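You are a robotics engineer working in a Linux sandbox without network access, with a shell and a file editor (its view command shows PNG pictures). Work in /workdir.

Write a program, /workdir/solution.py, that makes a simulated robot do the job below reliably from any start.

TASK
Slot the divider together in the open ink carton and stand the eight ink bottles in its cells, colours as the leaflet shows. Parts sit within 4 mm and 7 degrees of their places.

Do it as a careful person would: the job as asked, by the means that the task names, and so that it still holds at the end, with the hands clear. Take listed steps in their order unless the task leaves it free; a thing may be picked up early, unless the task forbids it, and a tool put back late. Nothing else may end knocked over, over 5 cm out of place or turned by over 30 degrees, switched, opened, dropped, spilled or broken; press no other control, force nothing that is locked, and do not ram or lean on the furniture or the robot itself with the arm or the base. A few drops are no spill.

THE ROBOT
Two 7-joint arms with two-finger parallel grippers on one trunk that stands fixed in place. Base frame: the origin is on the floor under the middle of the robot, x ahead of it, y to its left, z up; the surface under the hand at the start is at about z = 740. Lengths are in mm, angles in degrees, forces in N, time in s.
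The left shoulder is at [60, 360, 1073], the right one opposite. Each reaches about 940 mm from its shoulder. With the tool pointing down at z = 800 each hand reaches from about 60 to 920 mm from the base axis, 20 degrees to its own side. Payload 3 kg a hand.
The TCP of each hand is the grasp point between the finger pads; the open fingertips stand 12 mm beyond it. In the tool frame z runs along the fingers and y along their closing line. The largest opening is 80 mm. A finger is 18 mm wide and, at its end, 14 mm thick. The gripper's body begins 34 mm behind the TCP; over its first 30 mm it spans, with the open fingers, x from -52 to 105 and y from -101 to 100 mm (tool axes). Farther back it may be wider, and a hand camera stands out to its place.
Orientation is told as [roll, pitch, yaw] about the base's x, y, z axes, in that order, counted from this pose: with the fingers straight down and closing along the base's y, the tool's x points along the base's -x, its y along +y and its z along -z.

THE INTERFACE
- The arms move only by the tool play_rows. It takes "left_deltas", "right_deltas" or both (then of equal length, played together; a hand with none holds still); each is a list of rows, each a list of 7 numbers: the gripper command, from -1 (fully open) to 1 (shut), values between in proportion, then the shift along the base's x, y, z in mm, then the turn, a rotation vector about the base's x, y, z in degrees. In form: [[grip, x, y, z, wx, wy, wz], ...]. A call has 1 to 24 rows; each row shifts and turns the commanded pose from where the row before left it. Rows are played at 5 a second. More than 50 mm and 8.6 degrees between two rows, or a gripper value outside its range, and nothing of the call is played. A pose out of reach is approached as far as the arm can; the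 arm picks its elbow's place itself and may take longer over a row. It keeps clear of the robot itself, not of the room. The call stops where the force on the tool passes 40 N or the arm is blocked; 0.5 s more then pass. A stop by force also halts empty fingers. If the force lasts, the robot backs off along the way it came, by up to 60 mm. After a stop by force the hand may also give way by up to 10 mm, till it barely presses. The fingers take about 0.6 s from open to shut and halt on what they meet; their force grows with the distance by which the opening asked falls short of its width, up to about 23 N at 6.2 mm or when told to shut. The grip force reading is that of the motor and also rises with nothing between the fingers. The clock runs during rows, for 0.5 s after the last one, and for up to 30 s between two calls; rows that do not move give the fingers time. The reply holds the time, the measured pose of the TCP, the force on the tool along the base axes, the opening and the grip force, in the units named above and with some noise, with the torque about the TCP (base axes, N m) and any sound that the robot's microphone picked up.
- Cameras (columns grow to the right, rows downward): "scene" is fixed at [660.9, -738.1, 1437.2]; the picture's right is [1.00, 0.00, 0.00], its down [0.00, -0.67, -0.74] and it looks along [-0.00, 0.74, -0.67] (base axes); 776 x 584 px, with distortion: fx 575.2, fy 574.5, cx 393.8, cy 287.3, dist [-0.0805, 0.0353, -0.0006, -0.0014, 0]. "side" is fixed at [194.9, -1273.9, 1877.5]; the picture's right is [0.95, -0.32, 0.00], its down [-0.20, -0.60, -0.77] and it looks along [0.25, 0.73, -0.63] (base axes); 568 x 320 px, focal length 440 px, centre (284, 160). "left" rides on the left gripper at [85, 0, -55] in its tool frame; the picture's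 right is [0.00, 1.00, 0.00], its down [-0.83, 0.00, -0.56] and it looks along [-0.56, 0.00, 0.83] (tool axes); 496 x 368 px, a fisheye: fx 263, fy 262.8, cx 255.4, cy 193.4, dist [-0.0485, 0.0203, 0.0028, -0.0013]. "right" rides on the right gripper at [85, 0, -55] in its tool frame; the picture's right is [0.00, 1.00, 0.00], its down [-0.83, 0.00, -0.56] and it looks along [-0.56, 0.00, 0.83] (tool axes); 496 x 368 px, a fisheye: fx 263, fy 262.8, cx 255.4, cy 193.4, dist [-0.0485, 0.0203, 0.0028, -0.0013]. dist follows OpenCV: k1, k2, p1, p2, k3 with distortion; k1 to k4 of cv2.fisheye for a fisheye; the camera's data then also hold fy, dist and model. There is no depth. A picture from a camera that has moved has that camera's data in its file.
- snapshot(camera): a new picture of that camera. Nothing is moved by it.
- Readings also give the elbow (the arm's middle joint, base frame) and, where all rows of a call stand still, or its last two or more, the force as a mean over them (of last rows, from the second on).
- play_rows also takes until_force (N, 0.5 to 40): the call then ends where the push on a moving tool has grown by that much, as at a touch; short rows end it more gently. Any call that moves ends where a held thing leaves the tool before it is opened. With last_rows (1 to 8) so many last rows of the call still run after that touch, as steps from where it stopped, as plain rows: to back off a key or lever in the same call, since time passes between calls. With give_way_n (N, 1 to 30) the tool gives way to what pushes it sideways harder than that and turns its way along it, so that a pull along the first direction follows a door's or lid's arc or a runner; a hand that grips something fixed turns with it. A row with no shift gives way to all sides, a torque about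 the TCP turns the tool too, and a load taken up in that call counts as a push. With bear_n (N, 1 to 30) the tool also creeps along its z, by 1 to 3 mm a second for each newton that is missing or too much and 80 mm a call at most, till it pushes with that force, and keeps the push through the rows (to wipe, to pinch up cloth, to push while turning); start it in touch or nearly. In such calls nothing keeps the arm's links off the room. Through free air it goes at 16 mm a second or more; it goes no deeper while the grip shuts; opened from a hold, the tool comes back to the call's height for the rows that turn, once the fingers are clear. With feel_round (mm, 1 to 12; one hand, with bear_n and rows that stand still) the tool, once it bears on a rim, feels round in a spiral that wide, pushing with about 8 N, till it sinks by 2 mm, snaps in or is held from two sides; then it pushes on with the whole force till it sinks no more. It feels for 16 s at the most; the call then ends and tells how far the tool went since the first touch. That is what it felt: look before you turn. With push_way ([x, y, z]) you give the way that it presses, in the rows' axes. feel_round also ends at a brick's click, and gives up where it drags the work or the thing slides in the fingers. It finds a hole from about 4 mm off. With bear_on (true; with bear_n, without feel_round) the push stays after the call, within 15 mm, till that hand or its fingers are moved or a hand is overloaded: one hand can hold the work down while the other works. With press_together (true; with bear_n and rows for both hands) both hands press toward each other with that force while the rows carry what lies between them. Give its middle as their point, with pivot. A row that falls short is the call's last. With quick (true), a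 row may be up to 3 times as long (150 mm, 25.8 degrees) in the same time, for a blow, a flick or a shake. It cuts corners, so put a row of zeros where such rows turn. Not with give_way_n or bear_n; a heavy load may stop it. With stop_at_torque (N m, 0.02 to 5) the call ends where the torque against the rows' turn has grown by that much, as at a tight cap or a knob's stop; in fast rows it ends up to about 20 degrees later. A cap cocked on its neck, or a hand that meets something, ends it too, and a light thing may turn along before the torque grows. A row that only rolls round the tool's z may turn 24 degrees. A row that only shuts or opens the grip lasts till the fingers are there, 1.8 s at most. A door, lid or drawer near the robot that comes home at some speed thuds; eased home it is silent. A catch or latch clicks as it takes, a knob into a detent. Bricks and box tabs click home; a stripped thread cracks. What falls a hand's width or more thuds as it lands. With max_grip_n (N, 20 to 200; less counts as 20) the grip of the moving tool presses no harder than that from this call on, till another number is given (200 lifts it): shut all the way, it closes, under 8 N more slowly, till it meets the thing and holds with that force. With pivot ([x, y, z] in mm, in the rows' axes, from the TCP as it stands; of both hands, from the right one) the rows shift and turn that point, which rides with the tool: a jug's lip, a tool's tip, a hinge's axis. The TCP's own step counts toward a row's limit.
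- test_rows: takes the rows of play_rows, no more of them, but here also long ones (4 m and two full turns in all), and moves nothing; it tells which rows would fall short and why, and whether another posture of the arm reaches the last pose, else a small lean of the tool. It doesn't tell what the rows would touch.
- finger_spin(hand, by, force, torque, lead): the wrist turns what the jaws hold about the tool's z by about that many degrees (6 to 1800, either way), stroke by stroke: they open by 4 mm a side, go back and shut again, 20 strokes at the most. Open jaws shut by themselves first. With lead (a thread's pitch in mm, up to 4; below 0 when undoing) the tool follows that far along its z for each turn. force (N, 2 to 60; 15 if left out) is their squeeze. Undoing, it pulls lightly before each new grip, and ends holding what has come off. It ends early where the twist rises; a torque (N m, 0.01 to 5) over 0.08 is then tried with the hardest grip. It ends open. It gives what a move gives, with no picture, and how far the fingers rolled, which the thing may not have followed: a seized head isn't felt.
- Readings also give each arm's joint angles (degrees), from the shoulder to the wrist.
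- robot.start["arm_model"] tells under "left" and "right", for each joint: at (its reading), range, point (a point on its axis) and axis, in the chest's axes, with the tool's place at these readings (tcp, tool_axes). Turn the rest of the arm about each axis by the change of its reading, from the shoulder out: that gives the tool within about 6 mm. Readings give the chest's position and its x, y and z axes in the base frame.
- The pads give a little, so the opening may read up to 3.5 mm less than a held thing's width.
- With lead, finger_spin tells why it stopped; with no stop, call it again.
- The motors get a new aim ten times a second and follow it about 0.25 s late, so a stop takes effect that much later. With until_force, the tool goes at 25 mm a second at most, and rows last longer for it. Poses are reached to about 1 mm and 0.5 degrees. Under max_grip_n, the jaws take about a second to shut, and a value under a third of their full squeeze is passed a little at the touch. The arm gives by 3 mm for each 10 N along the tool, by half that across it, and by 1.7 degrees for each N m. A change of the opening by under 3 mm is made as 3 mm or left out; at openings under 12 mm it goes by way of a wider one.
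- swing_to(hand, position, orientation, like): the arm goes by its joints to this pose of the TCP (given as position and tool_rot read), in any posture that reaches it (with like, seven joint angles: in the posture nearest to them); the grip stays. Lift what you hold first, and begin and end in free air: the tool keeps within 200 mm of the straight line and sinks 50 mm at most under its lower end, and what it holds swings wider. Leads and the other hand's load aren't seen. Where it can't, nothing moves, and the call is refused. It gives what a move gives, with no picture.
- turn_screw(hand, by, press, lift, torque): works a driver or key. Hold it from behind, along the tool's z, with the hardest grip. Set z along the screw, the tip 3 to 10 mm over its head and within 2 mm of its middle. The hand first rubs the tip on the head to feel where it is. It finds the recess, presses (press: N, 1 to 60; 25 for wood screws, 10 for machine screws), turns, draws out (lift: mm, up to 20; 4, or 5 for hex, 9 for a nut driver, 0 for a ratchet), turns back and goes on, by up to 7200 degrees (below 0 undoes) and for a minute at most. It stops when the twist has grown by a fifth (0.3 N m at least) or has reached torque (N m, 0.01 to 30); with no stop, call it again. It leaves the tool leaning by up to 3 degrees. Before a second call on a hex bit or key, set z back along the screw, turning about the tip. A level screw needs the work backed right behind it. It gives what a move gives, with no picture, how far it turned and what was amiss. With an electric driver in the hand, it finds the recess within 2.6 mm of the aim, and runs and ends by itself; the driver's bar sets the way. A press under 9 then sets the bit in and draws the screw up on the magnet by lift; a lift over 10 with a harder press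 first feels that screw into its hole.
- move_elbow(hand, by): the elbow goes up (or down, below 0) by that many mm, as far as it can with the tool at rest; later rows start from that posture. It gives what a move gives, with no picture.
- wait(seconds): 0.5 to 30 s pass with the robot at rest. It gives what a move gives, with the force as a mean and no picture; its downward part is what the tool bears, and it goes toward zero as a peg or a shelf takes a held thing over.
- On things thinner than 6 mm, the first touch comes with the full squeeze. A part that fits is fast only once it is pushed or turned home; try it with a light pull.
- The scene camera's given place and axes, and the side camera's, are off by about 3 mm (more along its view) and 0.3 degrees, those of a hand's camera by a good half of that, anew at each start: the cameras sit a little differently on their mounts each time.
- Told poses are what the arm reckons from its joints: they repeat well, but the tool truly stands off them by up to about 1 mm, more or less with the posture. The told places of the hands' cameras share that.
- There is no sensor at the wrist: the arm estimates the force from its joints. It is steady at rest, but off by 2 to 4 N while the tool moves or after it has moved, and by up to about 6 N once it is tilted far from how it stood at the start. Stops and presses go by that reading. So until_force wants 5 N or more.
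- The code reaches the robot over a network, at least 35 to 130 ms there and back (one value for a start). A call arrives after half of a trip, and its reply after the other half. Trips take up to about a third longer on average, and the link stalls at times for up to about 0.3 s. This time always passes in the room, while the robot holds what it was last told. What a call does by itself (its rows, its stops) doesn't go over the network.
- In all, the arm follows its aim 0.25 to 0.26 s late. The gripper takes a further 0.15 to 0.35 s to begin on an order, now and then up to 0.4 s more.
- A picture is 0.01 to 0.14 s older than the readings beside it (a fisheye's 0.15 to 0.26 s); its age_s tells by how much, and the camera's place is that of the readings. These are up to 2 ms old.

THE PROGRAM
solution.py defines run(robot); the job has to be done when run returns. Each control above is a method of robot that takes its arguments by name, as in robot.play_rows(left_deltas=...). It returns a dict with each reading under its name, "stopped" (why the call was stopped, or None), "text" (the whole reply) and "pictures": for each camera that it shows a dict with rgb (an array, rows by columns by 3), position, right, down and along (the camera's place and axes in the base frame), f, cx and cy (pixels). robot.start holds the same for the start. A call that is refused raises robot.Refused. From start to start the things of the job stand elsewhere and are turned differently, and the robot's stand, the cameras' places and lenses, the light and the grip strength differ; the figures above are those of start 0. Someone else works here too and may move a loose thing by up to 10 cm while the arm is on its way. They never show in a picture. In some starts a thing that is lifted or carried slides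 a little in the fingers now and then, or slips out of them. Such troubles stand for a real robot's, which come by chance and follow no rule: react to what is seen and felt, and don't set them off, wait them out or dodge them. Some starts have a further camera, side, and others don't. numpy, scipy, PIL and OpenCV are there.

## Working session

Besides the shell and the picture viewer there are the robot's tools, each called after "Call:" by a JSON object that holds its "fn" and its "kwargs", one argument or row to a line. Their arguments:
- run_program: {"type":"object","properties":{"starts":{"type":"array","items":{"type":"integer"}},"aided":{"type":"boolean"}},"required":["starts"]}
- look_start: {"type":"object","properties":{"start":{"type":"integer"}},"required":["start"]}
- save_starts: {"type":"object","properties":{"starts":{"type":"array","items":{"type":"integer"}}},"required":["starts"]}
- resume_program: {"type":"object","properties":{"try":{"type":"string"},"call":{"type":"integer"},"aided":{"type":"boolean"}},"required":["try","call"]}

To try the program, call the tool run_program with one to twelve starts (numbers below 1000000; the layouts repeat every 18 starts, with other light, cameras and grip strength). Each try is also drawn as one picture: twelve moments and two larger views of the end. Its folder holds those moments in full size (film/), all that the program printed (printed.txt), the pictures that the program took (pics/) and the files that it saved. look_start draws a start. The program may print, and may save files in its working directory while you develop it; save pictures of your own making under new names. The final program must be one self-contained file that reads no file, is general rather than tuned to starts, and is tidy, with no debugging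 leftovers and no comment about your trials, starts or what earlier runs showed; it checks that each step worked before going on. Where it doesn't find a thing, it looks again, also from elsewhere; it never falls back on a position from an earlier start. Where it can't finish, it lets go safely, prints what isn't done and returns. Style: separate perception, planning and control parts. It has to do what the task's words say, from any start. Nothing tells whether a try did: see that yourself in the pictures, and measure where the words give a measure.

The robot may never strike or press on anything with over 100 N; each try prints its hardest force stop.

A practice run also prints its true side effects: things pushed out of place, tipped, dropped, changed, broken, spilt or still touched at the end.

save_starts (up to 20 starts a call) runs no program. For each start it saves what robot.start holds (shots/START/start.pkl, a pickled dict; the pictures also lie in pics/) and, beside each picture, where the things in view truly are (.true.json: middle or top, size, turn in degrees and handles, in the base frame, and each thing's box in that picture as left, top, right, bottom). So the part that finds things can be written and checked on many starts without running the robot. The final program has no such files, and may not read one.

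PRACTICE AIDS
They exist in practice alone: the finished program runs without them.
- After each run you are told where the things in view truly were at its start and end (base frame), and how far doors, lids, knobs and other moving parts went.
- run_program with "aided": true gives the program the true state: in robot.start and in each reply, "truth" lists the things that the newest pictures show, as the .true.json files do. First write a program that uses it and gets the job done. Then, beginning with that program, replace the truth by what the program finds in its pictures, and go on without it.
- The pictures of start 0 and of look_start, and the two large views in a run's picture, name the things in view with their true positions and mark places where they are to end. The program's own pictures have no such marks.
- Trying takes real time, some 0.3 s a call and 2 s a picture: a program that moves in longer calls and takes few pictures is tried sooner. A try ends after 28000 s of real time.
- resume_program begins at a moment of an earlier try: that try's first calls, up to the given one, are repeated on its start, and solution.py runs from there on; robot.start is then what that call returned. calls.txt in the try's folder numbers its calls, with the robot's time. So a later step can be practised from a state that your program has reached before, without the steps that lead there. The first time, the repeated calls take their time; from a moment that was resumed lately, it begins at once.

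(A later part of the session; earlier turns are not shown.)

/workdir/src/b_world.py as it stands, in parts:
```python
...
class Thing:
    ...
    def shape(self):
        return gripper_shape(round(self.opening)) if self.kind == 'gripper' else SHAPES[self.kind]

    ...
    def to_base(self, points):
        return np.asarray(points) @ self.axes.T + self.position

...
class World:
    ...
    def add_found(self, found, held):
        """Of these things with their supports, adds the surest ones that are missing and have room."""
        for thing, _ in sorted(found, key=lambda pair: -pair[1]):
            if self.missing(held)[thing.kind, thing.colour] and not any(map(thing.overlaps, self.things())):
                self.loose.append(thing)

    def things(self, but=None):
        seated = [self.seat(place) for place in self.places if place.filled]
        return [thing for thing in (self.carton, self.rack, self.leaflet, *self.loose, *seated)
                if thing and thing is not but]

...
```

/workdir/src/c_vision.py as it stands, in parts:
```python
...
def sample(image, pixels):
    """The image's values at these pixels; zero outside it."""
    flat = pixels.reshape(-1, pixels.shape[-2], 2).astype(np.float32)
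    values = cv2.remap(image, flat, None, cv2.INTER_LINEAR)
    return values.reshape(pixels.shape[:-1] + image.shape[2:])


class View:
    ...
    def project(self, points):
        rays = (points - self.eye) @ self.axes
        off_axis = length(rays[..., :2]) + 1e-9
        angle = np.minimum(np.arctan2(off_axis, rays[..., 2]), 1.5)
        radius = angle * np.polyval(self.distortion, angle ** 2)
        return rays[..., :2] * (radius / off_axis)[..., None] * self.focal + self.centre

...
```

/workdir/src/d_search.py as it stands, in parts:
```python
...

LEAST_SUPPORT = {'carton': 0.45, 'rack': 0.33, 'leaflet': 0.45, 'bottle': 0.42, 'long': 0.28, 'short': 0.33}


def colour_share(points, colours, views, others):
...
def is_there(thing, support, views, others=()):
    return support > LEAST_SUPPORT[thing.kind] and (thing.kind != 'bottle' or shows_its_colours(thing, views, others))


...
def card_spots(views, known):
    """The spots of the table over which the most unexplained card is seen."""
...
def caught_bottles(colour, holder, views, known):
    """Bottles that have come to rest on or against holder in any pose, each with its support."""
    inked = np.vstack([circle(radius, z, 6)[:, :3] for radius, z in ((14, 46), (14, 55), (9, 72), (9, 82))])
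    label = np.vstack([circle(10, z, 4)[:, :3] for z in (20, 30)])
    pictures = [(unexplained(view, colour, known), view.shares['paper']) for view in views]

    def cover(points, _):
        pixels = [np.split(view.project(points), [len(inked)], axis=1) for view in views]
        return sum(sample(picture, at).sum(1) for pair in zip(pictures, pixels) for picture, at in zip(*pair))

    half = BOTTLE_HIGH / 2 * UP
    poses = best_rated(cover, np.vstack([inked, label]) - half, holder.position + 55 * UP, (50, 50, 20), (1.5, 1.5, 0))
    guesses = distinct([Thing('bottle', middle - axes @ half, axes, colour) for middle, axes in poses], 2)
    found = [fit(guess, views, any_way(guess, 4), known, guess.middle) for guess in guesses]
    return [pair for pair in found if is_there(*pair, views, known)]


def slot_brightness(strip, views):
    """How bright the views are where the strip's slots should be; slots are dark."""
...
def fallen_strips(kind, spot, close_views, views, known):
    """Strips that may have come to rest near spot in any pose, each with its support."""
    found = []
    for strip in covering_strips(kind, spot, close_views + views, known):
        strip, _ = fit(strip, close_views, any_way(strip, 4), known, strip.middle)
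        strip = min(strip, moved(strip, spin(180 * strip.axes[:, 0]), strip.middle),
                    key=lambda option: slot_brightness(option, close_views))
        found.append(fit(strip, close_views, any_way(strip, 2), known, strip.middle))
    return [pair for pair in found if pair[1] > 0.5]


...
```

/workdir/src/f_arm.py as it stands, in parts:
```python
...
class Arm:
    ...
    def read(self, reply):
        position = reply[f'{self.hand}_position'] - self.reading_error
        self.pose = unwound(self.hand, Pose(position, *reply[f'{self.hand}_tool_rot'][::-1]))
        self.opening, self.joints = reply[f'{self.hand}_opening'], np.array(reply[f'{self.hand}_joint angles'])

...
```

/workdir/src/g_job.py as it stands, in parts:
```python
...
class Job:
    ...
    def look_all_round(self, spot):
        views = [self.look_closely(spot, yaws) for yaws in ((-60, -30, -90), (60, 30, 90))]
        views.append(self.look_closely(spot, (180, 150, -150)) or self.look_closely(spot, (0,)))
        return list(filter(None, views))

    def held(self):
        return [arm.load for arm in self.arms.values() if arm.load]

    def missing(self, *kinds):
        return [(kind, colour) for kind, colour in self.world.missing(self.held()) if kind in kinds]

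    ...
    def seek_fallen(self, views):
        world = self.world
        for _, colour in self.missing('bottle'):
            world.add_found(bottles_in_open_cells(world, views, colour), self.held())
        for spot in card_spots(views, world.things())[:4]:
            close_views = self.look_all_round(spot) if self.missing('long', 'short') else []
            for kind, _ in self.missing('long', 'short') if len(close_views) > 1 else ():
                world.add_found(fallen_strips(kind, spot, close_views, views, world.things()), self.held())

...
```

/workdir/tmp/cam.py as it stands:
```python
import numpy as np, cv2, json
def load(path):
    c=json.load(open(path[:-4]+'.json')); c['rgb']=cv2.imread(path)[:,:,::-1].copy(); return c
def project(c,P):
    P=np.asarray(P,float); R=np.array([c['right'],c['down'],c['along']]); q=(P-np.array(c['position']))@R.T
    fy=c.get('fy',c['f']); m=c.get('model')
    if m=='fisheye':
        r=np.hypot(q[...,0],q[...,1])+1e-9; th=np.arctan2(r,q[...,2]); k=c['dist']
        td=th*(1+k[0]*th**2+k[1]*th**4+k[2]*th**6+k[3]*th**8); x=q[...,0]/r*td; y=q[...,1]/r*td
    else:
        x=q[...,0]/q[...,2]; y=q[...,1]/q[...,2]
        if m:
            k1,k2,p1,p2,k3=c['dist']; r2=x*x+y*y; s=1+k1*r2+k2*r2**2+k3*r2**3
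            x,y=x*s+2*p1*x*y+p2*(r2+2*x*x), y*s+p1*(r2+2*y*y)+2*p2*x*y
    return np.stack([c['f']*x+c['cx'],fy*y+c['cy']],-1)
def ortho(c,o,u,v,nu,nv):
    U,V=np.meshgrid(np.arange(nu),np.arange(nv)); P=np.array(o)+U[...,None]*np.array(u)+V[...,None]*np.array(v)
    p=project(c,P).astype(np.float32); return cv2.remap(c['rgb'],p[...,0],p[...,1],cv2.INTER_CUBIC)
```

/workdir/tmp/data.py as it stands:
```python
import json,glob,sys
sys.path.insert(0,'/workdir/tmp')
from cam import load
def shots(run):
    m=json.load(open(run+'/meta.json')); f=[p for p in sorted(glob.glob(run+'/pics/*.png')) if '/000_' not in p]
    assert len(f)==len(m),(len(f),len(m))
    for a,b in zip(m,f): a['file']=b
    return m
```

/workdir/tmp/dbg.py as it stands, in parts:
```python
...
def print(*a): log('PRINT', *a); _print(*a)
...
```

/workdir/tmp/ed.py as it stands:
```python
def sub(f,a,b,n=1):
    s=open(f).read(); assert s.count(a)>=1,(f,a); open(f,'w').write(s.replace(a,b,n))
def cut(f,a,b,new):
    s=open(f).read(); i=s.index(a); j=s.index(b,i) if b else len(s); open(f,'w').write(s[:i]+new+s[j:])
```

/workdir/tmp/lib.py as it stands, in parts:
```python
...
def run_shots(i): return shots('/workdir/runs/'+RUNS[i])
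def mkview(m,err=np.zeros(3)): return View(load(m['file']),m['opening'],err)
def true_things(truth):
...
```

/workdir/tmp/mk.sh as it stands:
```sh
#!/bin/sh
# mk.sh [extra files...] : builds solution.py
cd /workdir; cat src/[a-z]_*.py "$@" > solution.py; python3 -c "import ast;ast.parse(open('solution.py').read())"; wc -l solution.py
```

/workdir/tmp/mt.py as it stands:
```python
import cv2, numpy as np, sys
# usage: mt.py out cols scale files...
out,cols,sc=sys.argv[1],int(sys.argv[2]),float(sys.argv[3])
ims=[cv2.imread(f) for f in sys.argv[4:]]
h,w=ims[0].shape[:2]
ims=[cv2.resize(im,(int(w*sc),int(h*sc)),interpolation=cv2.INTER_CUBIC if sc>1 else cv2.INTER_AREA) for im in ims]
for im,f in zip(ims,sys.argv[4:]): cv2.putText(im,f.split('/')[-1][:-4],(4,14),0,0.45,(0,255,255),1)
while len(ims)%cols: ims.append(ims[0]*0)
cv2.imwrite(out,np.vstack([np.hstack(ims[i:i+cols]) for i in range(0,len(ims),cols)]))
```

```bash
cd /workdir && cat tmp/ev27.py; cat tmp/ev19.py; cat tmp/lib.py; cat tmp/x7.py; ls runs; sed -n 118,165p src/b_world.py
```

```text
from lib import *
import time
for st in sys.argv[1:]:
    m=shots(f'/workdir/runs/024_start{st}')
    err={h:mount_error([mkview(x) for x in m[:6] if x['cam']==h]) for h in ('left','right')}
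    for i,x in enumerate(m):
        if 'drop' not in x: continue
        col,n=x['drop']; V=[mkview(y,err[y['cam']]) for y in m[n:i+1]]
        tr={(t['name'],tuple(t['centre'])):t for y in m[n:i+1] for t in y['truth']}.values()
        T=true_things(tr); carton=[t for t in T if t.kind=='carton'][0]
        odd=[t for t in tr if col in t['name'] and t['tilt']>10 and t['centre'][2]>762]
        known=[t for t in T if t.kind=='leaflet' or t.tilt_true<10]
        t0=time.time(); f=caught_bottles(col,carton,V,known)
        f=[p for p in sorted(f,key=lambda p:-p[1]) if not any(map(p[0].overlaps,known))]
        B=[t for t in tr if col in t['name']]
        print(st,col,len(V),'ODD' if odd else '','%.1fs'%(time.time()-t0),[(round(float(s),2),np.round(t.middle-min(B,key=lambda b:length(t.middle-b['centre']))['centre'],1).tolist(),round(math.degrees(math.acos(t.axes[2,2])))) for t,s in f[:2]],[t['tilt'] for t in odd])
from drops import *
import time,pickle
rows=[];res=[];ims=[]
for d in sorted(glob.glob('/workdir/runs/016_*')):
    m=shots(d); e=merr(m)
    for i,x in enumerate(m):
        if 'drop' not in x: continue
        t=x['drop']; c=np.array(t['centre'],float)-UP; kind=t['name'].split()[0]
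        cl=[y for y in m[i+1:i+4] if y['tag']=='look_closely']
        V=[mkview(y,e[y['cam']]) for y in m[i-5:i+1]]; C=[mkview(y,e[y['cam']]) for y in cl]
        w=World(); find_fixtures(w,Search(V))
        near=bool(length((c-w.rack.position)[:2])<130)
        if near: w.rack=track(w.rack,C,[w.carton],3) or w.rack
        T=list({tuple(t['centre']):t for y in m[i-5:i+4] for t in y['truth'] if 'divider' in t['name']}.values())
        R=strips_in_rack(w,C if near else V); w.loose=[s for s,_ in R]
        G=[q for q in T if q['foot_top_z'][0]==748 and q['tilt']<8]
        for q in G:
            k=[(s,p) for s,p in R if length(s.middle-q['centre'])<10 and s.kind in q['name']]
            if k: rows.append((((k[0][0].middle-q['centre'])@w.rack.axes)[0],k[0][1]))
            else: print(d[-2:],i,'MISSED',q['name'][:5],near)
        for s,p in R:
            if not any(length(s.middle-q['centre'])<10 and s.kind in q['name'] for q in G): print(d[-2:],i,'FALSE',s.kind,round(p,2),near)
        if t['foot_top_z'][0]==748 and t['tilt']<8: continue
        spots=card_spots(V+C*near,w.things()); dd=length(spots-c[:2]); k=dd.argmin()
        f=sorted(fallen_strips(kind,spots[k],C,V,w.things()),key=lambda p:-p[1])
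        print(d[-2:],i,kind,'rank',k,'of',len(spots),f'd {dd[k]:.0f}',*([f[0][0].middle-c,round(f[0][1],2),round(math.degrees(math.acos(f[0][0].axes[2,2]))),t['tilt']] if f else ['NONE']),flush=True)
        if f: res.append((d[-2:],i,[(x.kind,x.position,x.axes,x.colour) for x in [*w.things(),*[b for b in true_things(m[i]['truth']) if b.kind=='bottle'],f[0][0]]]))
a=np.array(rows); print(len(a),np.percentile(np.abs(a[:,0]),[50,90,97,100]),np.sort(a[:,1])[:10])
pickle.dump(res,open('fallen.pkl','wb'))
import sys, json, glob, os
sys.path.insert(0,'/workdir/tmp')
from data import shots
from cam import load
_src=''.join(open(f).read() for f in sorted(glob.glob('/workdir/src/[a-z]_*.py')))
exec(compile(_src,'solution','exec'),globals())
RUNS={1:'007_start1',2:'007_start2',0:'009_start0',**{i:f'008_start{i}' for i in range(3,10)},**{i:f'009_start{i}' for i in range(10,18)}}
def run_shots(i): return shots('/workdir/runs/'+RUNS[i])
def mkview(m,err=np.zeros(3)): return View(load(m['file']),m['opening'],err)
def true_things(truth):
    out=[]
    for t in truth:
        n=t['name']; c=np.array(t['centre'],float); A=turn(t['yaw']*UP)
        k='carton' if 'carton' in n else 'rack' if 'rack' in n else 'long' if 'long' in n else 'short' if 'short' in n else 'bottle' if 'bottle' in n else 'leaflet'
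        if k=='leaflet':
            if 'leaflet' not in SHAPES: continue
            out.append(resting(k,'paper',c+A@(0,-96.5,0),t['yaw'])); continue
        th=Thing(k,c-(t['size'][2]/2+1)*UP,A,n.split()[0] if k=='bottle' else 'card'); th.tilt_true=t['tilt']; out.append(th)
    return out
def draw(view,things,scale=2,others=(),col=(0,255,255),im=None,samples=None):
    if im is None: im=cv2.resize(np.clip(view.rgb[:,:,::-1]*1.3,0,255).astype(np.uint8),None,fx=scale,fy=scale,interpolation=cv2.INTER_CUBIC)
    for t in things:
        own=t.shape.outline(t.to_own(view.eye)) if samples is None else samples; P=t.to_base(own[:,:3]); px=view.project(P); seen=np.ones(len(P),bool)
        if samples is None:
            seen=sample(view.free,px)>.5
            for o in (*things,*others): seen&=~o.hides(P,view.eye)
        for u,v in (px[seen]+.5)*scale-.5: cv2.circle(im,(int(u*16),int(v*16)),14,col,-1,cv2.LINE_AA,4)
    return im
def tile(ims,cols,f='/workdir/tmp/m0.jpg'):
    ims=list(ims)
    while len(ims)%cols: ims.append(ims[0]*0)
    cv2.imwrite(f,np.vstack([np.hstack(ims[i:i+cols]) for i in range(0,len(ims),cols)]),[1,90])
np.set_printoptions(suppress=True,precision=2,linewidth=200)
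def errs(m):
    return {h:mount_error([mkview(x) for x in m if x['cam']==h and x['tag']=='survey'][:2]) for h in ('left','right')}

def _setup(robot):
    _CAP['time'] = 1000; _CAP['strips'] = 0
    rng = np.random.default_rng(int(abs(robot.start['left_position'][0] * 100 + robot.start['right_position'][1] * 7)))
    first = int(rng.integers(0, 6)); drops = [0]
    old = Job.fill
    def fill(self, place):
        w = self.world
        if place.part.kind != 'bottle' or sum(p.filled for p in w.places[4:]) < first: return old(self, place)
        _INJ['near'] = (w.seat(place).position, rng.uniform(15, 110), 2)
        try: self.carry_over(w.seat(place))
        except Trouble: pass
        self.robot.wait(seconds=2); n = len(_META)
        self.arm.grip = -1.0; self.arm.move(self.arm.pose.shifted(60 * UP))
        self.look_all_round(w.carton.position)
        _META[-1]['drop'] = (place.part.colour, n); json.dump(_META, open('meta.json', 'w'))
        for t in _TRUTH[0]:
            if place.part.colour in t['name']: log('DROP', t['name'][:5], w.carton.to_own(np.array(t['centre'])), t['tilt'])
        w.places.remove(place); drops[0] += 1
        if drops[0] >= 4 or not w.open_places(): raise SystemExit
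    Job.fill = fill
002_start0
003_start17
004_start17
005_start17
006_start2
007_start0
007_start1
007_start2
008_start0
008_start3
008_start4
008_start5
008_start6
008_start7
008_start8
008_start9
009_start0
009_start10
009_start11
009_start12
009_start13
009_start14
009_start15
009_start16
009_start17
010_start1
011_start0
011_start1
011_start13
011_start7
012_start0
012_start10
012_start12
012_start13
012_start14
012_start15
012_start16
012_start17
012_start3
012_start5
012_start6
012_start9
013_start6
014_start6
015_start4
016_start19
016_start20
016_start21
016_start22
016_start23
016_start25
016_start26
016_start28
016_start29
016_start32
016_start33
016_start34
017_start37
017_start40
017_start41
017_start43
017_start47
017_start50
018_start37
019_start37
020_start2
020_start3
020_start37
020_start4
020_start7
020_start8
021_start37
022_start37
023_start0
023_start10
023_start14
023_start17
023_start3
023_start7
024_start1
024_start11
024_start16
024_start2
024_start4
024_start5
024_start8
025_start4


def fingers(opening):
    return [(solid + np.r_[0, opening / 2, np.zeros(5)]) * (1, sign, 1, 1, 1, 1, 1)
            for solid in FINGER for sign in (-1, 1)]


@lru_cache
def gripper_shape(opening):
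    edges = [box_edges(solid, 5) for solid in fingers(opening)] + [box_edges(solid, 14) for solid in HAND[:-1]]
    return Shape(fingers(opening) + HAND, np.vstack(edges + [circle(70, z, 16) for z in (-112, -185, -260)]))


def part_name(kind, colour):
    return f'{colour} bottle' if kind == 'bottle' else f'{kind} strip'


@dataclass(eq=False)
class Thing:
    kind: str
    position: np.ndarray
    axes: np.ndarray
    colour: str = 'card'
    opening: float = 0.0

    @property
    def shape(self):
        return gripper_shape(round(self.opening)) if self.kind == 'gripper' else SHAPES[self.kind]

    @property
    def name(self):
        return part_name(self.kind, self.colour) if self.kind in ('bottle', *STRIP_LENGTH) else self.kind

    @property
    def yaw(self):
        return heading(self.axes[:, 0])

    @property
    def upright(self):
        return self.axes[2, 2] > 0.9

    @property
    def middle(self):
        return self.to_base((BOTTLE_HIGH if self.kind == 'bottle' else STRIP_HIGH) / 2 * UP)

    @cached_property
    def points(self):
        return self.to_base(self.shape.edges[:, :3])
```

```bash
cd /workdir && cp -r src tmp/src_v2 && PYTHONPATH=tmp python3 - <<'E'
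from ed import *
sub('src/d_search.py',"""    return [pair for pair in found if is_there(*pair, views, known)]


def slot_brightness""","""    return [pair for pair in found if pair[1] > FALLEN_SUPPORT and is_there(*pair, views, known)]


def slot_brightness""")
sub('src/d_search.py',"    return [pair for pair in found if pair[1] > 0.5]","    return [pair for pair in found if pair[1] > FALLEN_SUPPORT]")
sub('src/d_search.py',"'long': 0.28, 'short': 0.33}\n","'long': 0.28, 'short': 0.33}\nFALLEN_SUPPORT = 0.5\n")
sub('src/g_job.py',"""        for spot in card_spots(views, world.things())[:4]:
""","""        for holder in (world.carton, world.rack):
            close_views = self.look_all_round(holder.position) if self.missing('bottle') else []
            for _, colour in self.missing('bottle') if len(close_views) > 1 else ():
                world.add_found(caught_bottles(colour, holder, close_views, world.things()), self.held())
        for spot in card_spots(views, world.things())[:4]:
""")
E
tmp/mk.sh
```

```text
1906 solution.py
```

Call:
{"fn": "run_program", "kwargs": {
  "starts": [60,63,68,71]
}}

```text
start 60: the program ran to its end; ended at 689 s after 518 calls; force stops 0; side effects: none; picture: runs/026_start60/film.png
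truly, at the start (base frame, mm): open ink carton middle [444.0, 21.0, 767.0], turned 1.0 degrees; long divider strip middle [663.0, 262.0, 772.0], turned -65.0 degrees; short divider strip middle [527.0, 198.0, 772.0], turned -65.0 degrees; short divider strip middle [573.0, 219.0, 772.0], turned -65.0 degrees; short divider strip middle [618.0, 241.0, 772.0], turned -65.0 degrees; black stencil ink bottle middle [714.0, -290.0, 783.0], turned -161.0 degrees; black stencil ink bottle middle [755.0, -32.0, 783.0], turned -121.0 degrees; blue stencil ink bottle middle [670.0, -398.0, 783.0], turned 32.0 degrees; blue stencil ink bottle middle [744.0, -454.0, 783.0], turned 30.0 degrees; red stencil ink bottle middle [699.0, 45.0, 783.0], turned 140.0 degrees; red stencil ink bottle middle [452.0, -104.0, 783.0], turned -169.0 degrees; green stencil ink bottle middle [378.0, -173.0, 783.0], turned -76.0 degrees; green stencil ink bottle middle [633.0, 31.0, 783.0], turned -103.0 degrees; strip rack middle [595.0, 230.0, 751.0], turned -65.0 degrees
truly, at the end (base frame, mm): open ink carton middle [449.0, 18.0, 767.0], turned 2.0 degrees; long divider strip middle [450.0, 18.0, 768.0], turned 2.0 degrees; short divider strip middle [450.0, 17.0, 768.0], turned -88.0 degrees; short divider strip middle [410.0, 16.0, 768.0], turned 94.0 degrees; short divider strip middle [490.0, 19.0, 768.0], turned -89.0 degrees; black stencil ink bottle middle [468.0, 38.0, 787.0], turned -114.0 degrees; black stencil ink bottle middle [391.0, -4.0, 787.0], turned -134.0 degrees; blue stencil ink bottle middle [431.0, -4.0, 787.0], turned 49.0 degrees; blue stencil ink bottle middle [508.0, 40.0, 787.0], turned 123.0 degrees; red stencil ink bottle middle [470.0, -2.0, 787.0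], turned 156.0 degrees; red stencil ink bottle middle [389.0, 35.0, 787.0], turned -62.0 degrees; green stencil ink bottle middle [429.0, 38.0, 787.0], turned -59.0 degrees; green stencil ink bottle middle [508.0, 0.0, 787.0], turned -117.0 degrees
the short strip slipped out of the left hand; looking round again
the short strip slipped out of the left hand; looking round again
done

start 63: the program ran to its end; ended at 437 s after 326 calls; force stops 0; side effects: none; picture: runs/026_start63/film.png
truly, at the start (base frame, mm): open ink carton middle [504.0, 128.0, 767.0], turned -61.0 degrees; long divider strip middle [681.0, 300.0, 772.0], turned -109.0 degrees; short divider strip middle [539.0, 349.0, 772.0], turned -109.0 degrees; short divider strip middle [587.0, 332.0, 772.0], turned -109.0 degrees; short divider strip middle [634.0, 316.0, 772.0], turned -109.0 degrees; black stencil ink bottle middle [611.0, -44.0, 783.0], turned -87.0 degrees; black stencil ink bottle middle [443.0, -302.0, 783.0], turned -158.0 degrees; blue stencil ink bottle middle [685.0, -111.0, 783.0], turned 140.0 degrees; blue stencil ink bottle middle [386.0, -146.0, 783.0], turned -106.0 degrees; red stencil ink bottle middle [739.0, -13.0, 783.0], turned 35.0 degrees; red stencil ink bottle middle [602.0, -169.0, 783.0], turned 132.0 degrees; green stencil ink bottle middle [699.0, -175.0, 783.0], turned 97.0 degrees; green stencil ink bottle middle [489.0, -103.0, 783.0], turned -118.0 degrees; strip rack middle [610.0, 324.0, 751.0], turned -109.0 degrees; ink pack leaflet middle [915.0, 79.0, 873.0], turned -84.0 degrees
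truly, at the end (base frame, mm): open ink carton middle [503.0, 130.0, 767.0], turned -60.0 degrees; long divider strip middle [502.0, 130.0, 768.0], turned 120.0 degrees; short divider strip middle [502.0, 130.0, 768.0], turned -150.0 degrees; short divider strip middle [483.0, 165.0, 768.0], turned -151.0 degrees; short divider strip middle [522.0, 96.0, 768.0], turned -151.0 degrees; black stencil ink bottle middle [549.0, 88.0, 787.0], turned -12.0 degrees; blue stencil ink bottle middle [455.0, 172.0, 787.0], turned 126.0 degrees; blue stencil ink bottle middle [529.0, 124.0, 787.0], turned -31.0 degrees; red stencil ink bottle middle [510.0, 157.0, 787.0], turned 110.0 degrees; red stencil ink bottle middle [515.0, 70.0, 787.0], turned -168.0 degrees; green stencil ink bottle middle [495.0, 102.0, 787.0], turned 155.0 degrees; green stencil ink bottle middle [491.0, 191.0, 787.0], turned -103.0 degrees; strip rack middle [610.0, 324.0, 751.0], turned -109.0 degrees
done

start 68: the program ran to its end; ended at 447 s after 325 calls; force stops 0; side effects: none; picture: runs/026_start68/film.png
truly, at the start (base frame, mm): open ink carton middle [645.0, -46.0, 767.0], turned -6.0 degrees; long divider strip middle [589.0, 166.0, 772.0], turned -123.0 degrees; short divider strip middle [463.0, 247.0, 772.0], turned -123.0 degrees; short divider strip middle [505.0, 220.0, 772.0], turned -123.0 degrees; short divider strip middle [547.0, 193.0, 772.0], turned -123.0 degrees; black stencil ink bottle middle [515.0, 42.0, 783.0], turned -95.0 degrees; black stencil ink bottle middle [675.0, -430.0, 783.0], turned -65.0 degrees; blue stencil ink bottle middle [900.0, -301.0, 783.0], turned -110.0 degrees; blue stencil ink bottle middle [592.0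, -264.0, 783.0], turned 135.0 degrees; red stencil ink bottle middle [653.0, -528.0, 783.0], turned 12.0 degrees; red stencil ink bottle middle [703.0, -195.0, 783.0], turned 61.0 degrees; green stencil ink bottle middle [577.0, -392.0, 783.0], turned 121.0 degrees; green stencil ink bottle middle [843.0, -414.0, 783.0], turned -100.0 degrees; strip rack middle [526.0, 207.0, 751.0], turned -123.0 degrees
truly, at the end (base frame, mm): open ink carton middle [653.0, -47.0, 767.0], turned -6.0 degrees; long divider strip middle [653.0, -47.0, 768.0], turned 174.0 degrees; short divider strip middle [653.0, -47.0, 768.0], turned 86.0 degrees; short divider strip middle [614.0, -43.0, 768.0], turned 84.0 degrees; short divider strip middle [693.0, -51.0, 768.0], turned 85.0 degrees; black stencil ink bottle middle [631.0, -66.0, 787.0], turned -101.0 degrees; black stencil ink bottle middle [715.0, -34.0, 787.0], turned -56.0 degrees; blue stencil ink bottle middle [590.0, -60.0, 787.0], turned -86.0 degrees; blue stencil ink bottle middle [675.0, -29.0, 787.0], turned 129.0 degrees; red stencil ink bottle middle [711.0, -73.0, 787.0], turned 66.0 degrees; red stencil ink bottle middle [635.0, -25.0, 787.0], turned 56.0 degrees; green stencil ink bottle middle [595.0, -21.0, 787.0], turned 161.0 degrees; green stencil ink bottle middle [671.0, -69.0, 787.0], turned 28.0 degrees
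done

start 71: the program ran to its end; ended at 448 s after 310 calls; force stops 0; side effects: none; picture: runs/026_start71/film.png
truly, at the start (base frame, mm): open ink carton middle [613.0, -4.0, 767.0], turned -98.0 degrees; long divider strip middle [687.0, 191.0, 772.0], turned -108.0 degrees; short divider strip middle [544.0, 236.0, 772.0], turned -108.0 degrees; short divider strip middle [591.0, 221.0, 772.0], turned -108.0 degrees; short divider strip middle [639.0, 206.0, 772.0], turned -108.0 degrees; black stencil ink bottle middle [705.0, -422.0, 783.0], turned -1.0 degrees; black stencil ink bottle middle [733.0, -95.0, 783.0], turned 120.0 degrees; blue stencil ink bottle middle [664.0, -203.0, 783.0], turned 156.0 degrees; blue stencil ink bottle middle [790.0, -185.0, 783.0], turned 170.0 degrees; red stencil ink bottle middle [649.0, -283.0, 783.0], turned -55.0 degrees; red stencil ink bottle middle [759.0, -295.0, 783.0], turned 151.0 degrees; green stencil ink bottle middle [516.0, -361.0, 783.0], turned 127.0 degrees; green stencil ink bottle middle [814.0, -364.0, 783.0], turned -112.0 degrees; strip rack middle [615.0, 214.0, 751.0], turned -108.0 degrees
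truly, at the end (base frame, mm): open ink carton middle [615.0, 0.0, 767.0], turned -97.0 degrees; long divider strip middle [615.0, 0.0, 768.0], turned -97.0 degrees; short divider strip middle [610.0, -40.0, 768.0], turned -8.0 degrees; short divider strip middle [621.0, 39.0, 768.0], turned -7.0 degrees; short divider strip middle [615.0, 0.0, 768.0], turned -8.0 degrees; black stencil ink bottle middle [626.0, -63.0, 787.0], turned 67.0 degrees; black stencil ink bottle middle [598.0, 22.0, 787.0], turned 142.0 degrees; blue stencil ink bottle middle [633.0, -22.0, 787.0], turned -151.0 degrees; blue stencil ink bottle middle [602.0, 61.0, 787.0], turned 148.0 degrees; red stencil ink bottle middle [589.0, -56.0, 787.0], turned -18.0 degrees; red stencil ink bottle middle [638.0, 17.0, 787.0], turned -141.0 degrees; green stencil ink bottle middle [643.0, 57.0, 787.0], turned 165.0 degrees; green stencil ink bottle middle [594.0, -17.0, 787.0], turned -75.0 degrees
done
```

View /workdir/runs/026_start63/film.png

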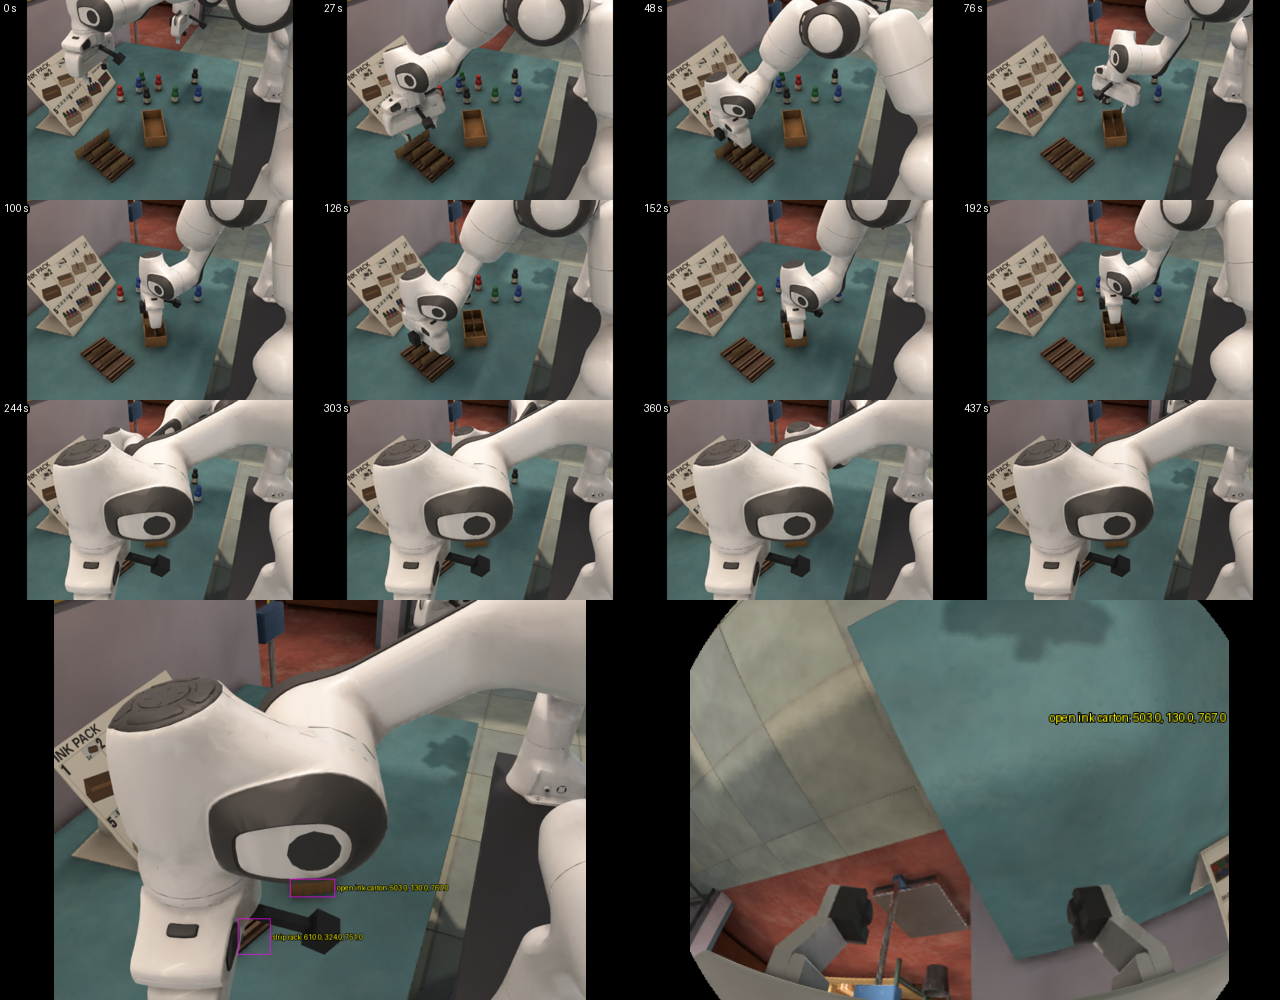

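```bash
cd /workdir && ls runs/026_start63 runs/026_start63/film && ls runs/026_start63/pics | tail -5 && cat runs/026_start63/printed.txt
```

```text
runs/026_start63:
calls.txt
film
film.png
pics
printed.txt
solution.py

runs/026_start63/film:
00_0s.png
01_27s.png
02_48s.png
03_76s.png
04_100s.png
05_126s.png
06_152s.png
07_192s.png
08_244s.png
09_303s.png
10_360s.png
11_437s.png
358_right.png
361_right.json
361_right.png
364_right.json
364_right.png
done
```

```bash
cd /workdir && python3 tmp/mt.py tmp/m0.jpg 2 1.3 runs/026_start63/pics/361_right.png runs/026_start63/pics/364_right.png; tail -12 runs/026_start63/calls.txt | cut -c1-150
```

```text
315 422.2 s play_rows
316 423.7 s play_rows
317 425.2 s play_rows
318 425.3 s snapshot
319 425.4 s test_rows
320 429.0 s play_rows
321 429.0 s snapshot
322 429.1 s test_rows
323 432.3 s play_rows
324 432.4 s snapshot
325 432.7 s test_rows
326 437.0 s play_rows
```

View /workdir/tmp/m0.jpg

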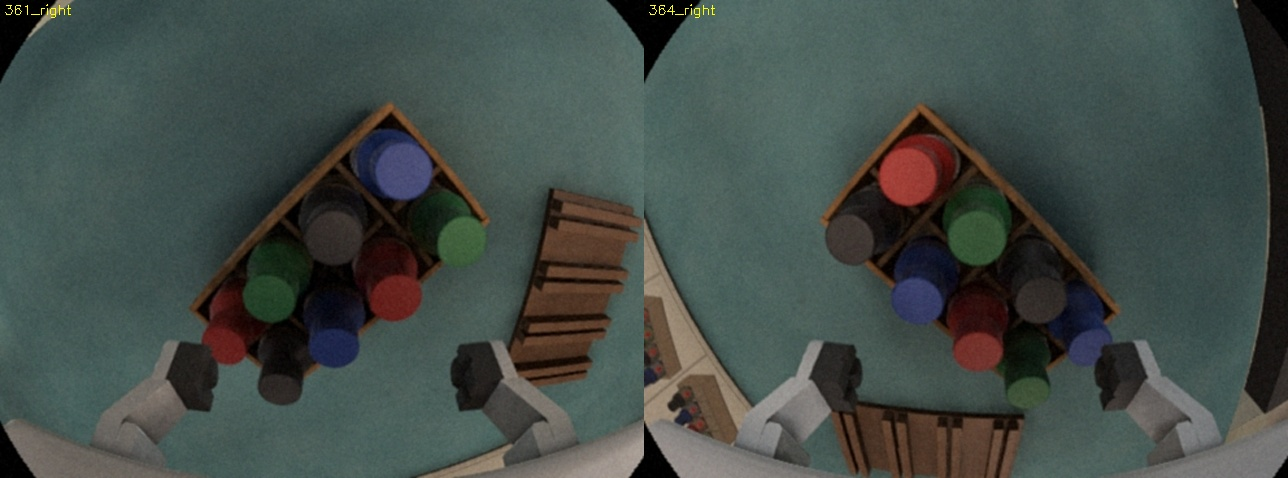

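Call:
{"fn": "look_start", "kwargs": {
  "start": 60
}}

```text
time: 0.0
left_position: [486.6, 285.0, 1009.4]
left_tool_rot: [0.0, 0.1, 0.0]
left_wrist_force: [0.0, 0.0, 0.0]
left_ft_torque: [0.0, 0.0, 0.0]
left_opening: 80.1
left_grasp_force: 0.1
left_joint angles: [4.1, -15.1, 5.8, 144.9, 1.9, 50.2, 8.5]
left_elbow: [57.0, 352.0, 1399.0]
right_position: [616.2, -249.7, 1034.7]
right_tool_rot: [0.0, 0.0, 0.0]
right_wrist_force: [0.0, 0.0, 0.0]
right_ft_torque: [0.0, 0.0, 0.0]
right_opening: 80.1
right_grasp_force: 0.0
right_joint angles: [6.6, 5.3, 4.8, 117.4, -0.5, 57.3, 11.6]
right_elbow: [169.7, -339.9, 1380.0]
chest position: [-0.1, -0.1, 1073.0]
chest axes: [[1.0, -0.0002, 0.0], [0.0002, 1.0, 0.0], [0.0, 0.0, 1.0]]
pictures: runs/027_start60/pics/000_scene.png, runs/027_start60/pics/000_right.png, runs/027_start60/pics/000_left.png, runs/027_start60/pics/000_side.png
```

```bash
cd /workdir && python3 - <<'E'
import json,glob
for i in range(18):
    f=glob.glob(f'shots/{i}/pics/*.true.json') or glob.glob(f'shots/{i}/*.true.json')
    seen=None
    for x in f:
        T=json.load(open(x)); T=T if isinstance(T,list) else T.get('things',T)
        for t in T:
            if 'carton' in t['name']: seen=t
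    print(i, seen and {k:v for k,v in seen.items() if k not in('box',)})
E
```

```text
0 {'name': 'open ink carton', 'centre': [765.0, -24.0, 767.0], 'size': [165.0, 85.0, 54.0], 'yaw': -1.0, 'tilt': 0, 'foot_top_z': [740.0, 794.0]}
1 {'name': 'open ink carton', 'centre': [473.0, -111.0, 767.0], 'size': [165.0, 85.0, 54.0], 'yaw': 48.0, 'tilt': 0, 'foot_top_z': [740.0, 794.0]}
2 {'name': 'open ink carton', 'centre': [569.0, 203.0, 767.0], 'size': [165.0, 85.0, 54.0], 'yaw': -133.0, 'tilt': 0, 'foot_top_z': [740.0, 794.0]}
3 {'name': 'open ink carton', 'centre': [560.0, -27.0, 767.0], 'size': [165.0, 85.0, 54.0], 'yaw': 20.0, 'tilt': 0, 'foot_top_z': [740.0, 794.0]}
4 {'name': 'open ink carton', 'centre': [719.0, 61.0, 767.0], 'size': [165.0, 85.0, 54.0], 'yaw': 86.0, 'tilt': 0, 'foot_top_z': [740.0, 794.0]}
5 {'name': 'open ink carton', 'centre': [417.0, -261.0, 767.0], 'size': [165.0, 85.0, 54.0], 'yaw': 146.0, 'tilt': 0, 'foot_top_z': [740.0, 794.0]}
6 {'name': 'open ink carton', 'centre': [444.0, 21.0, 767.0], 'size': [165.0, 85.0, 54.0], 'yaw': 1.0, 'tilt': 0, 'foot_top_z': [740.0, 794.0]}
7 {'name': 'open ink carton', 'centre': [437.0, -46.0, 767.0], 'size': [165.0, 85.0, 54.0], 'yaw': -92.0, 'tilt': 0, 'foot_top_z': [740.0, 794.0]}
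8 {'name': 'open ink carton', 'centre': [565.0, 44.0, 767.0], 'size': [165.0, 85.0, 54.0], 'yaw': -113.0, 'tilt': 0, 'foot_top_z': [740.0, 794.0]}
9 {'name': 'open ink carton', 'centre': [504.0, 128.0, 767.0], 'size': [165.0, 85.0, 54.0], 'yaw': -61.0, 'tilt': 0, 'foot_top_z': [740.0, 794.0]}
10 {'name': 'open ink carton', 'centre': [543.0, 102.0, 767.0], 'size': [165.0, 85.0, 54.0], 'yaw': 115.0, 'tilt': 0, 'foot_top_z': [740.0, 794.0]}
11 {'name': 'open ink carton', 'centre': [696.0, 29.0, 767.0], 'size': [165.0, 85.0, 54.0], 'yaw': 92.0, 'tilt': 0, 'foot_top_z': [740.0, 794.0]}
12 {'name': 'open ink carton', 'centre': [772.0, 162.0, 767.0], 'size': [165.0, 85.0, 54.0], 'yaw': 153.0, 'tilt': 0, 'foot_top_z': [740.0, 794.0]}
13 {'name': 'open ink carton', 'centre': [590.0, -170.0, 767.0], 'size': [165.0, 85.0, 54.0], 'yaw': -167.0, 'tilt': 0, 'foot_top_z': [740.0, 794.0]}
14 {'name': 'open ink carton', 'centre': [645.0, -46.0, 767.0], 'size': [165.0, 85.0, 54.0], 'yaw': -6.0, 'tilt': 0, 'foot_top_z': [740.0, 794.0]}
15 {'name': 'open ink carton', 'centre': [647.0, -49.0, 767.0], 'size': [165.0, 85.0, 54.0], 'yaw': -85.0, 'tilt': 0, 'foot_top_z': [740.0, 794.0]}
16 {'name': 'open ink carton', 'centre': [528.0, -15.0, 767.0], 'size': [165.0, 85.0, 54.0], 'yaw': 120.0, 'tilt': 0, 'foot_top_z': [740.0, 794.0]}
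17 {'name': 'open ink carton', 'centre': [613.0, -4.0, 767.0], 'size': [165.0, 85.0, 54.0], 'yaw': -98.0, 'tilt': 0, 'foot_top_z': [740.0, 794.0]}
```

```bash
cd /workdir && python3 tmp/mt.py tmp/m0.jpg 2 1.0 runs/027_start60/pics/000_scene.png start0/pics/000_scene.png; python3 - <<'E'
import cv2,glob,numpy as np
f=sorted(glob.glob('/workdir/runs/026_start60/pics/*_left.png'))+sorted(glob.glob('/workdir/runs/026_start60/pics/*_right.png'))
f=sorted(f,key=lambda s:int(s.split('/')[-1].split('_')[0]))
print(f[:9])
E
```

```text
['/workdir/runs/026_start60/pics/000_left.png', '/workdir/runs/026_start60/pics/000_right.png', '/workdir/runs/026_start60/pics/005_right.png', '/workdir/runs/026_start60/pics/009_right.png', '/workdir/runs/026_start60/pics/012_right.png', '/workdir/runs/026_start60/pics/018_left.png', '/workdir/runs/026_start60/pics/021_left.png', '/workdir/runs/026_start60/pics/025_left.png', '/workdir/runs/026_start60/pics/029_left.png']
```

View /workdir/tmp/m0.jpg

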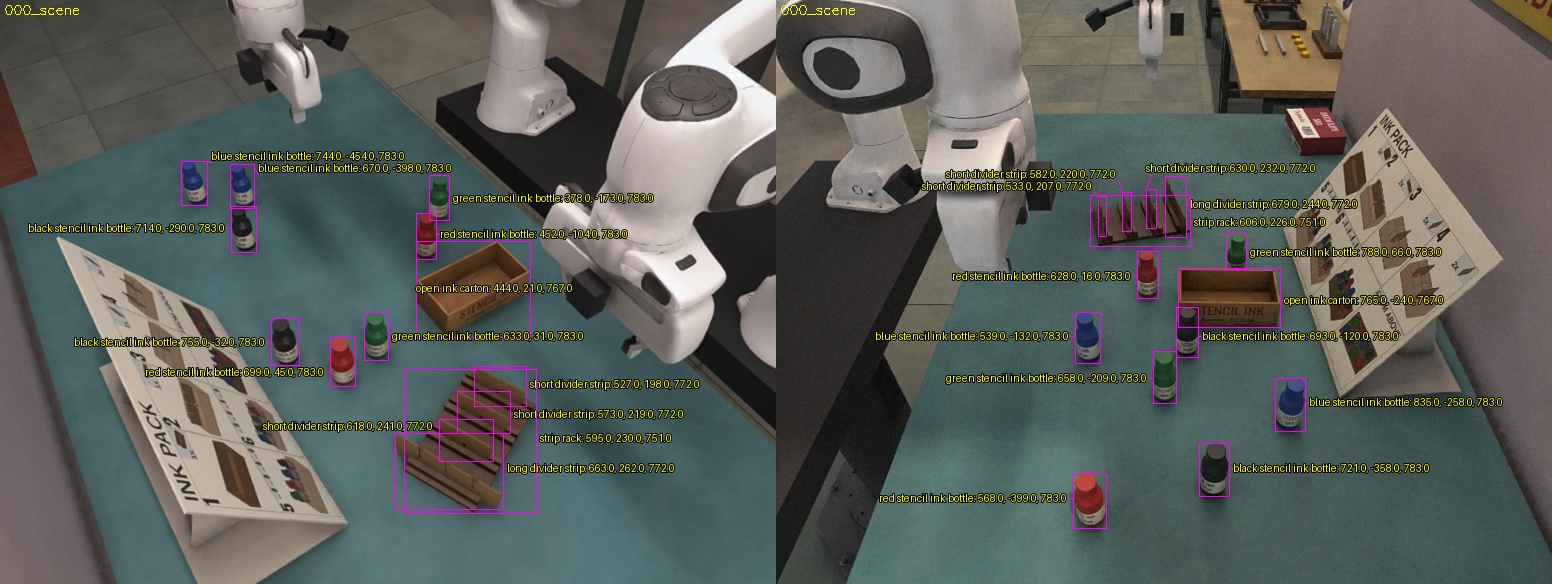

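```bash
cd /workdir/tmp && cat > ev30.py <<'E'
from lib import *
import glob
# rectified leaflet from best view, and rectified carton walls from scene cameras
best=None
for i in (0,4,12,14,11):
    m=run_shots(i)
    for x in m:
        if x['cam'] not in('left','right') or not x['truth']: continue
        T=[t for t in true_things(x['truth']) if t.kind=='leaflet']
        if not T: continue
        v=mkview(x); L=T[0]
        P=L.to_base([(a,0,b) for a in(-200,0,200) for b in(10,150,290)]); px=v.project(P)
        if sample(v.free,px).min()>.5:
            A=cv2.contourArea(cv2.convexHull(px.astype(np.float32)))
            if not best or A>best[0]: best=(A,v,L)
_,v,L=best
u,w=np.meshgrid(np.arange(-215,215,.5),np.arange(308,-4,-.5))
im=sample(v.rgb,v.project(L.to_base(np.dstack([u,0*u,w]))))
a=np.clip(im[:,:,::-1]*1.3,0,255).astype(np.uint8)
c1=cv2.imread('/workdir/runs/026_start60/pics/000_scene.png')[230:345,405:545]; c2=cv2.imread('/workdir/runs/009_start0/pics/000_scene.png')[240:355,385:525]
b=np.vstack([cv2.resize(np.clip(c*1.6,0,255).astype(np.uint8),(380,a.shape[0]//2),interpolation=cv2.INTER_CUBIC) for c in (c1,c2)])
cv2.imwrite('m0.jpg',np.hstack([a[:b.shape[0]],b]))
E
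python3 ev30.py
```

```text
Traceback (most recent call last):
  File "/workdir/tmp/ev30.py", line 16, in <module>
    _,v,L=best
    ^^^^^
TypeError: cannot unpack non-iterable NoneType object
```

View /workdir/tmp/m0.jpg

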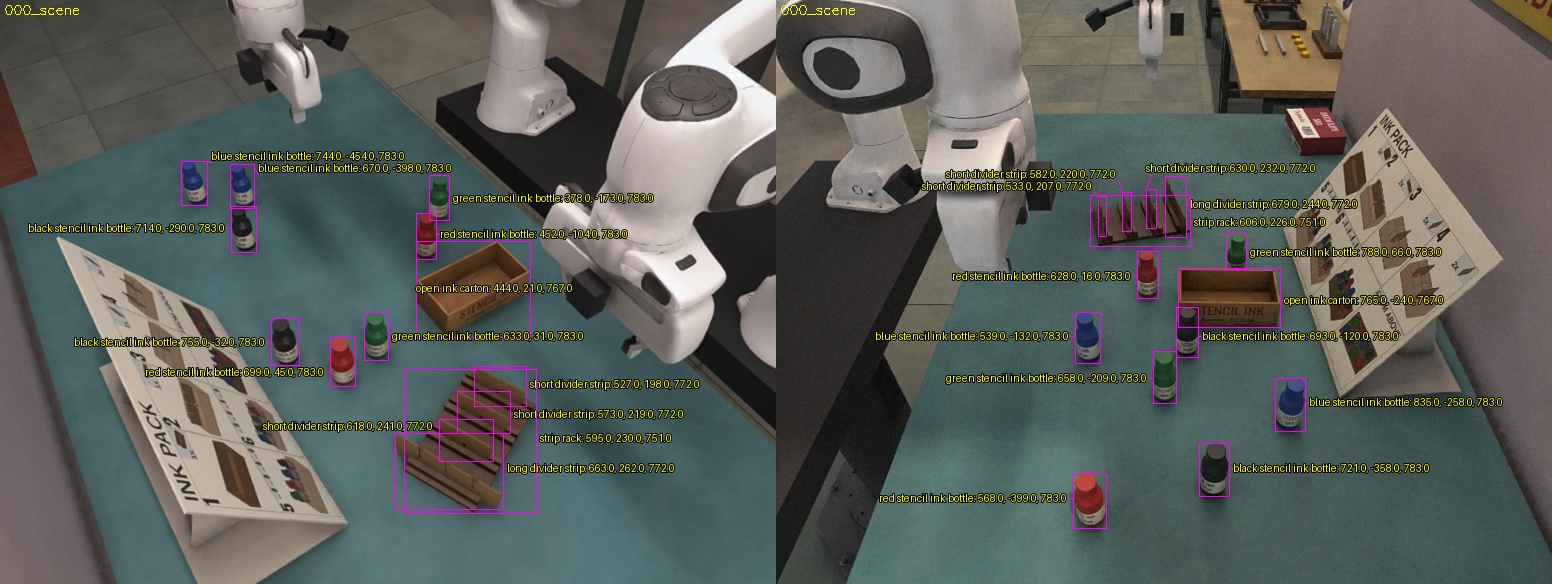

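```bash
cd /workdir/tmp && python3 - <<'E'
s=open('ev30.py').read()
s=s.replace("""    for x in m:
        if x['cam'] not in('left','right') or not x['truth']: continue
        T=[t for t in true_things(x['truth']) if t.kind=='leaflet']
""","""    T=[t for x in m[:8] for t in true_things(x['truth'] or []) if t.kind=='leaflet']
    for x in m[:12]:
        if x['cam'] not in('left','right'): continue
""").replace("for i in (0,4,12,14,11):\n    m=run_shots(i)","for i in glob.glob('/workdir/runs/012_*'):\n    m=shots(i)").replace(".min()>.5",".mean()>.8")
open('ev30.py','w').write(s)
E
python3 ev30.py && echo ok
```

```text
ok
```

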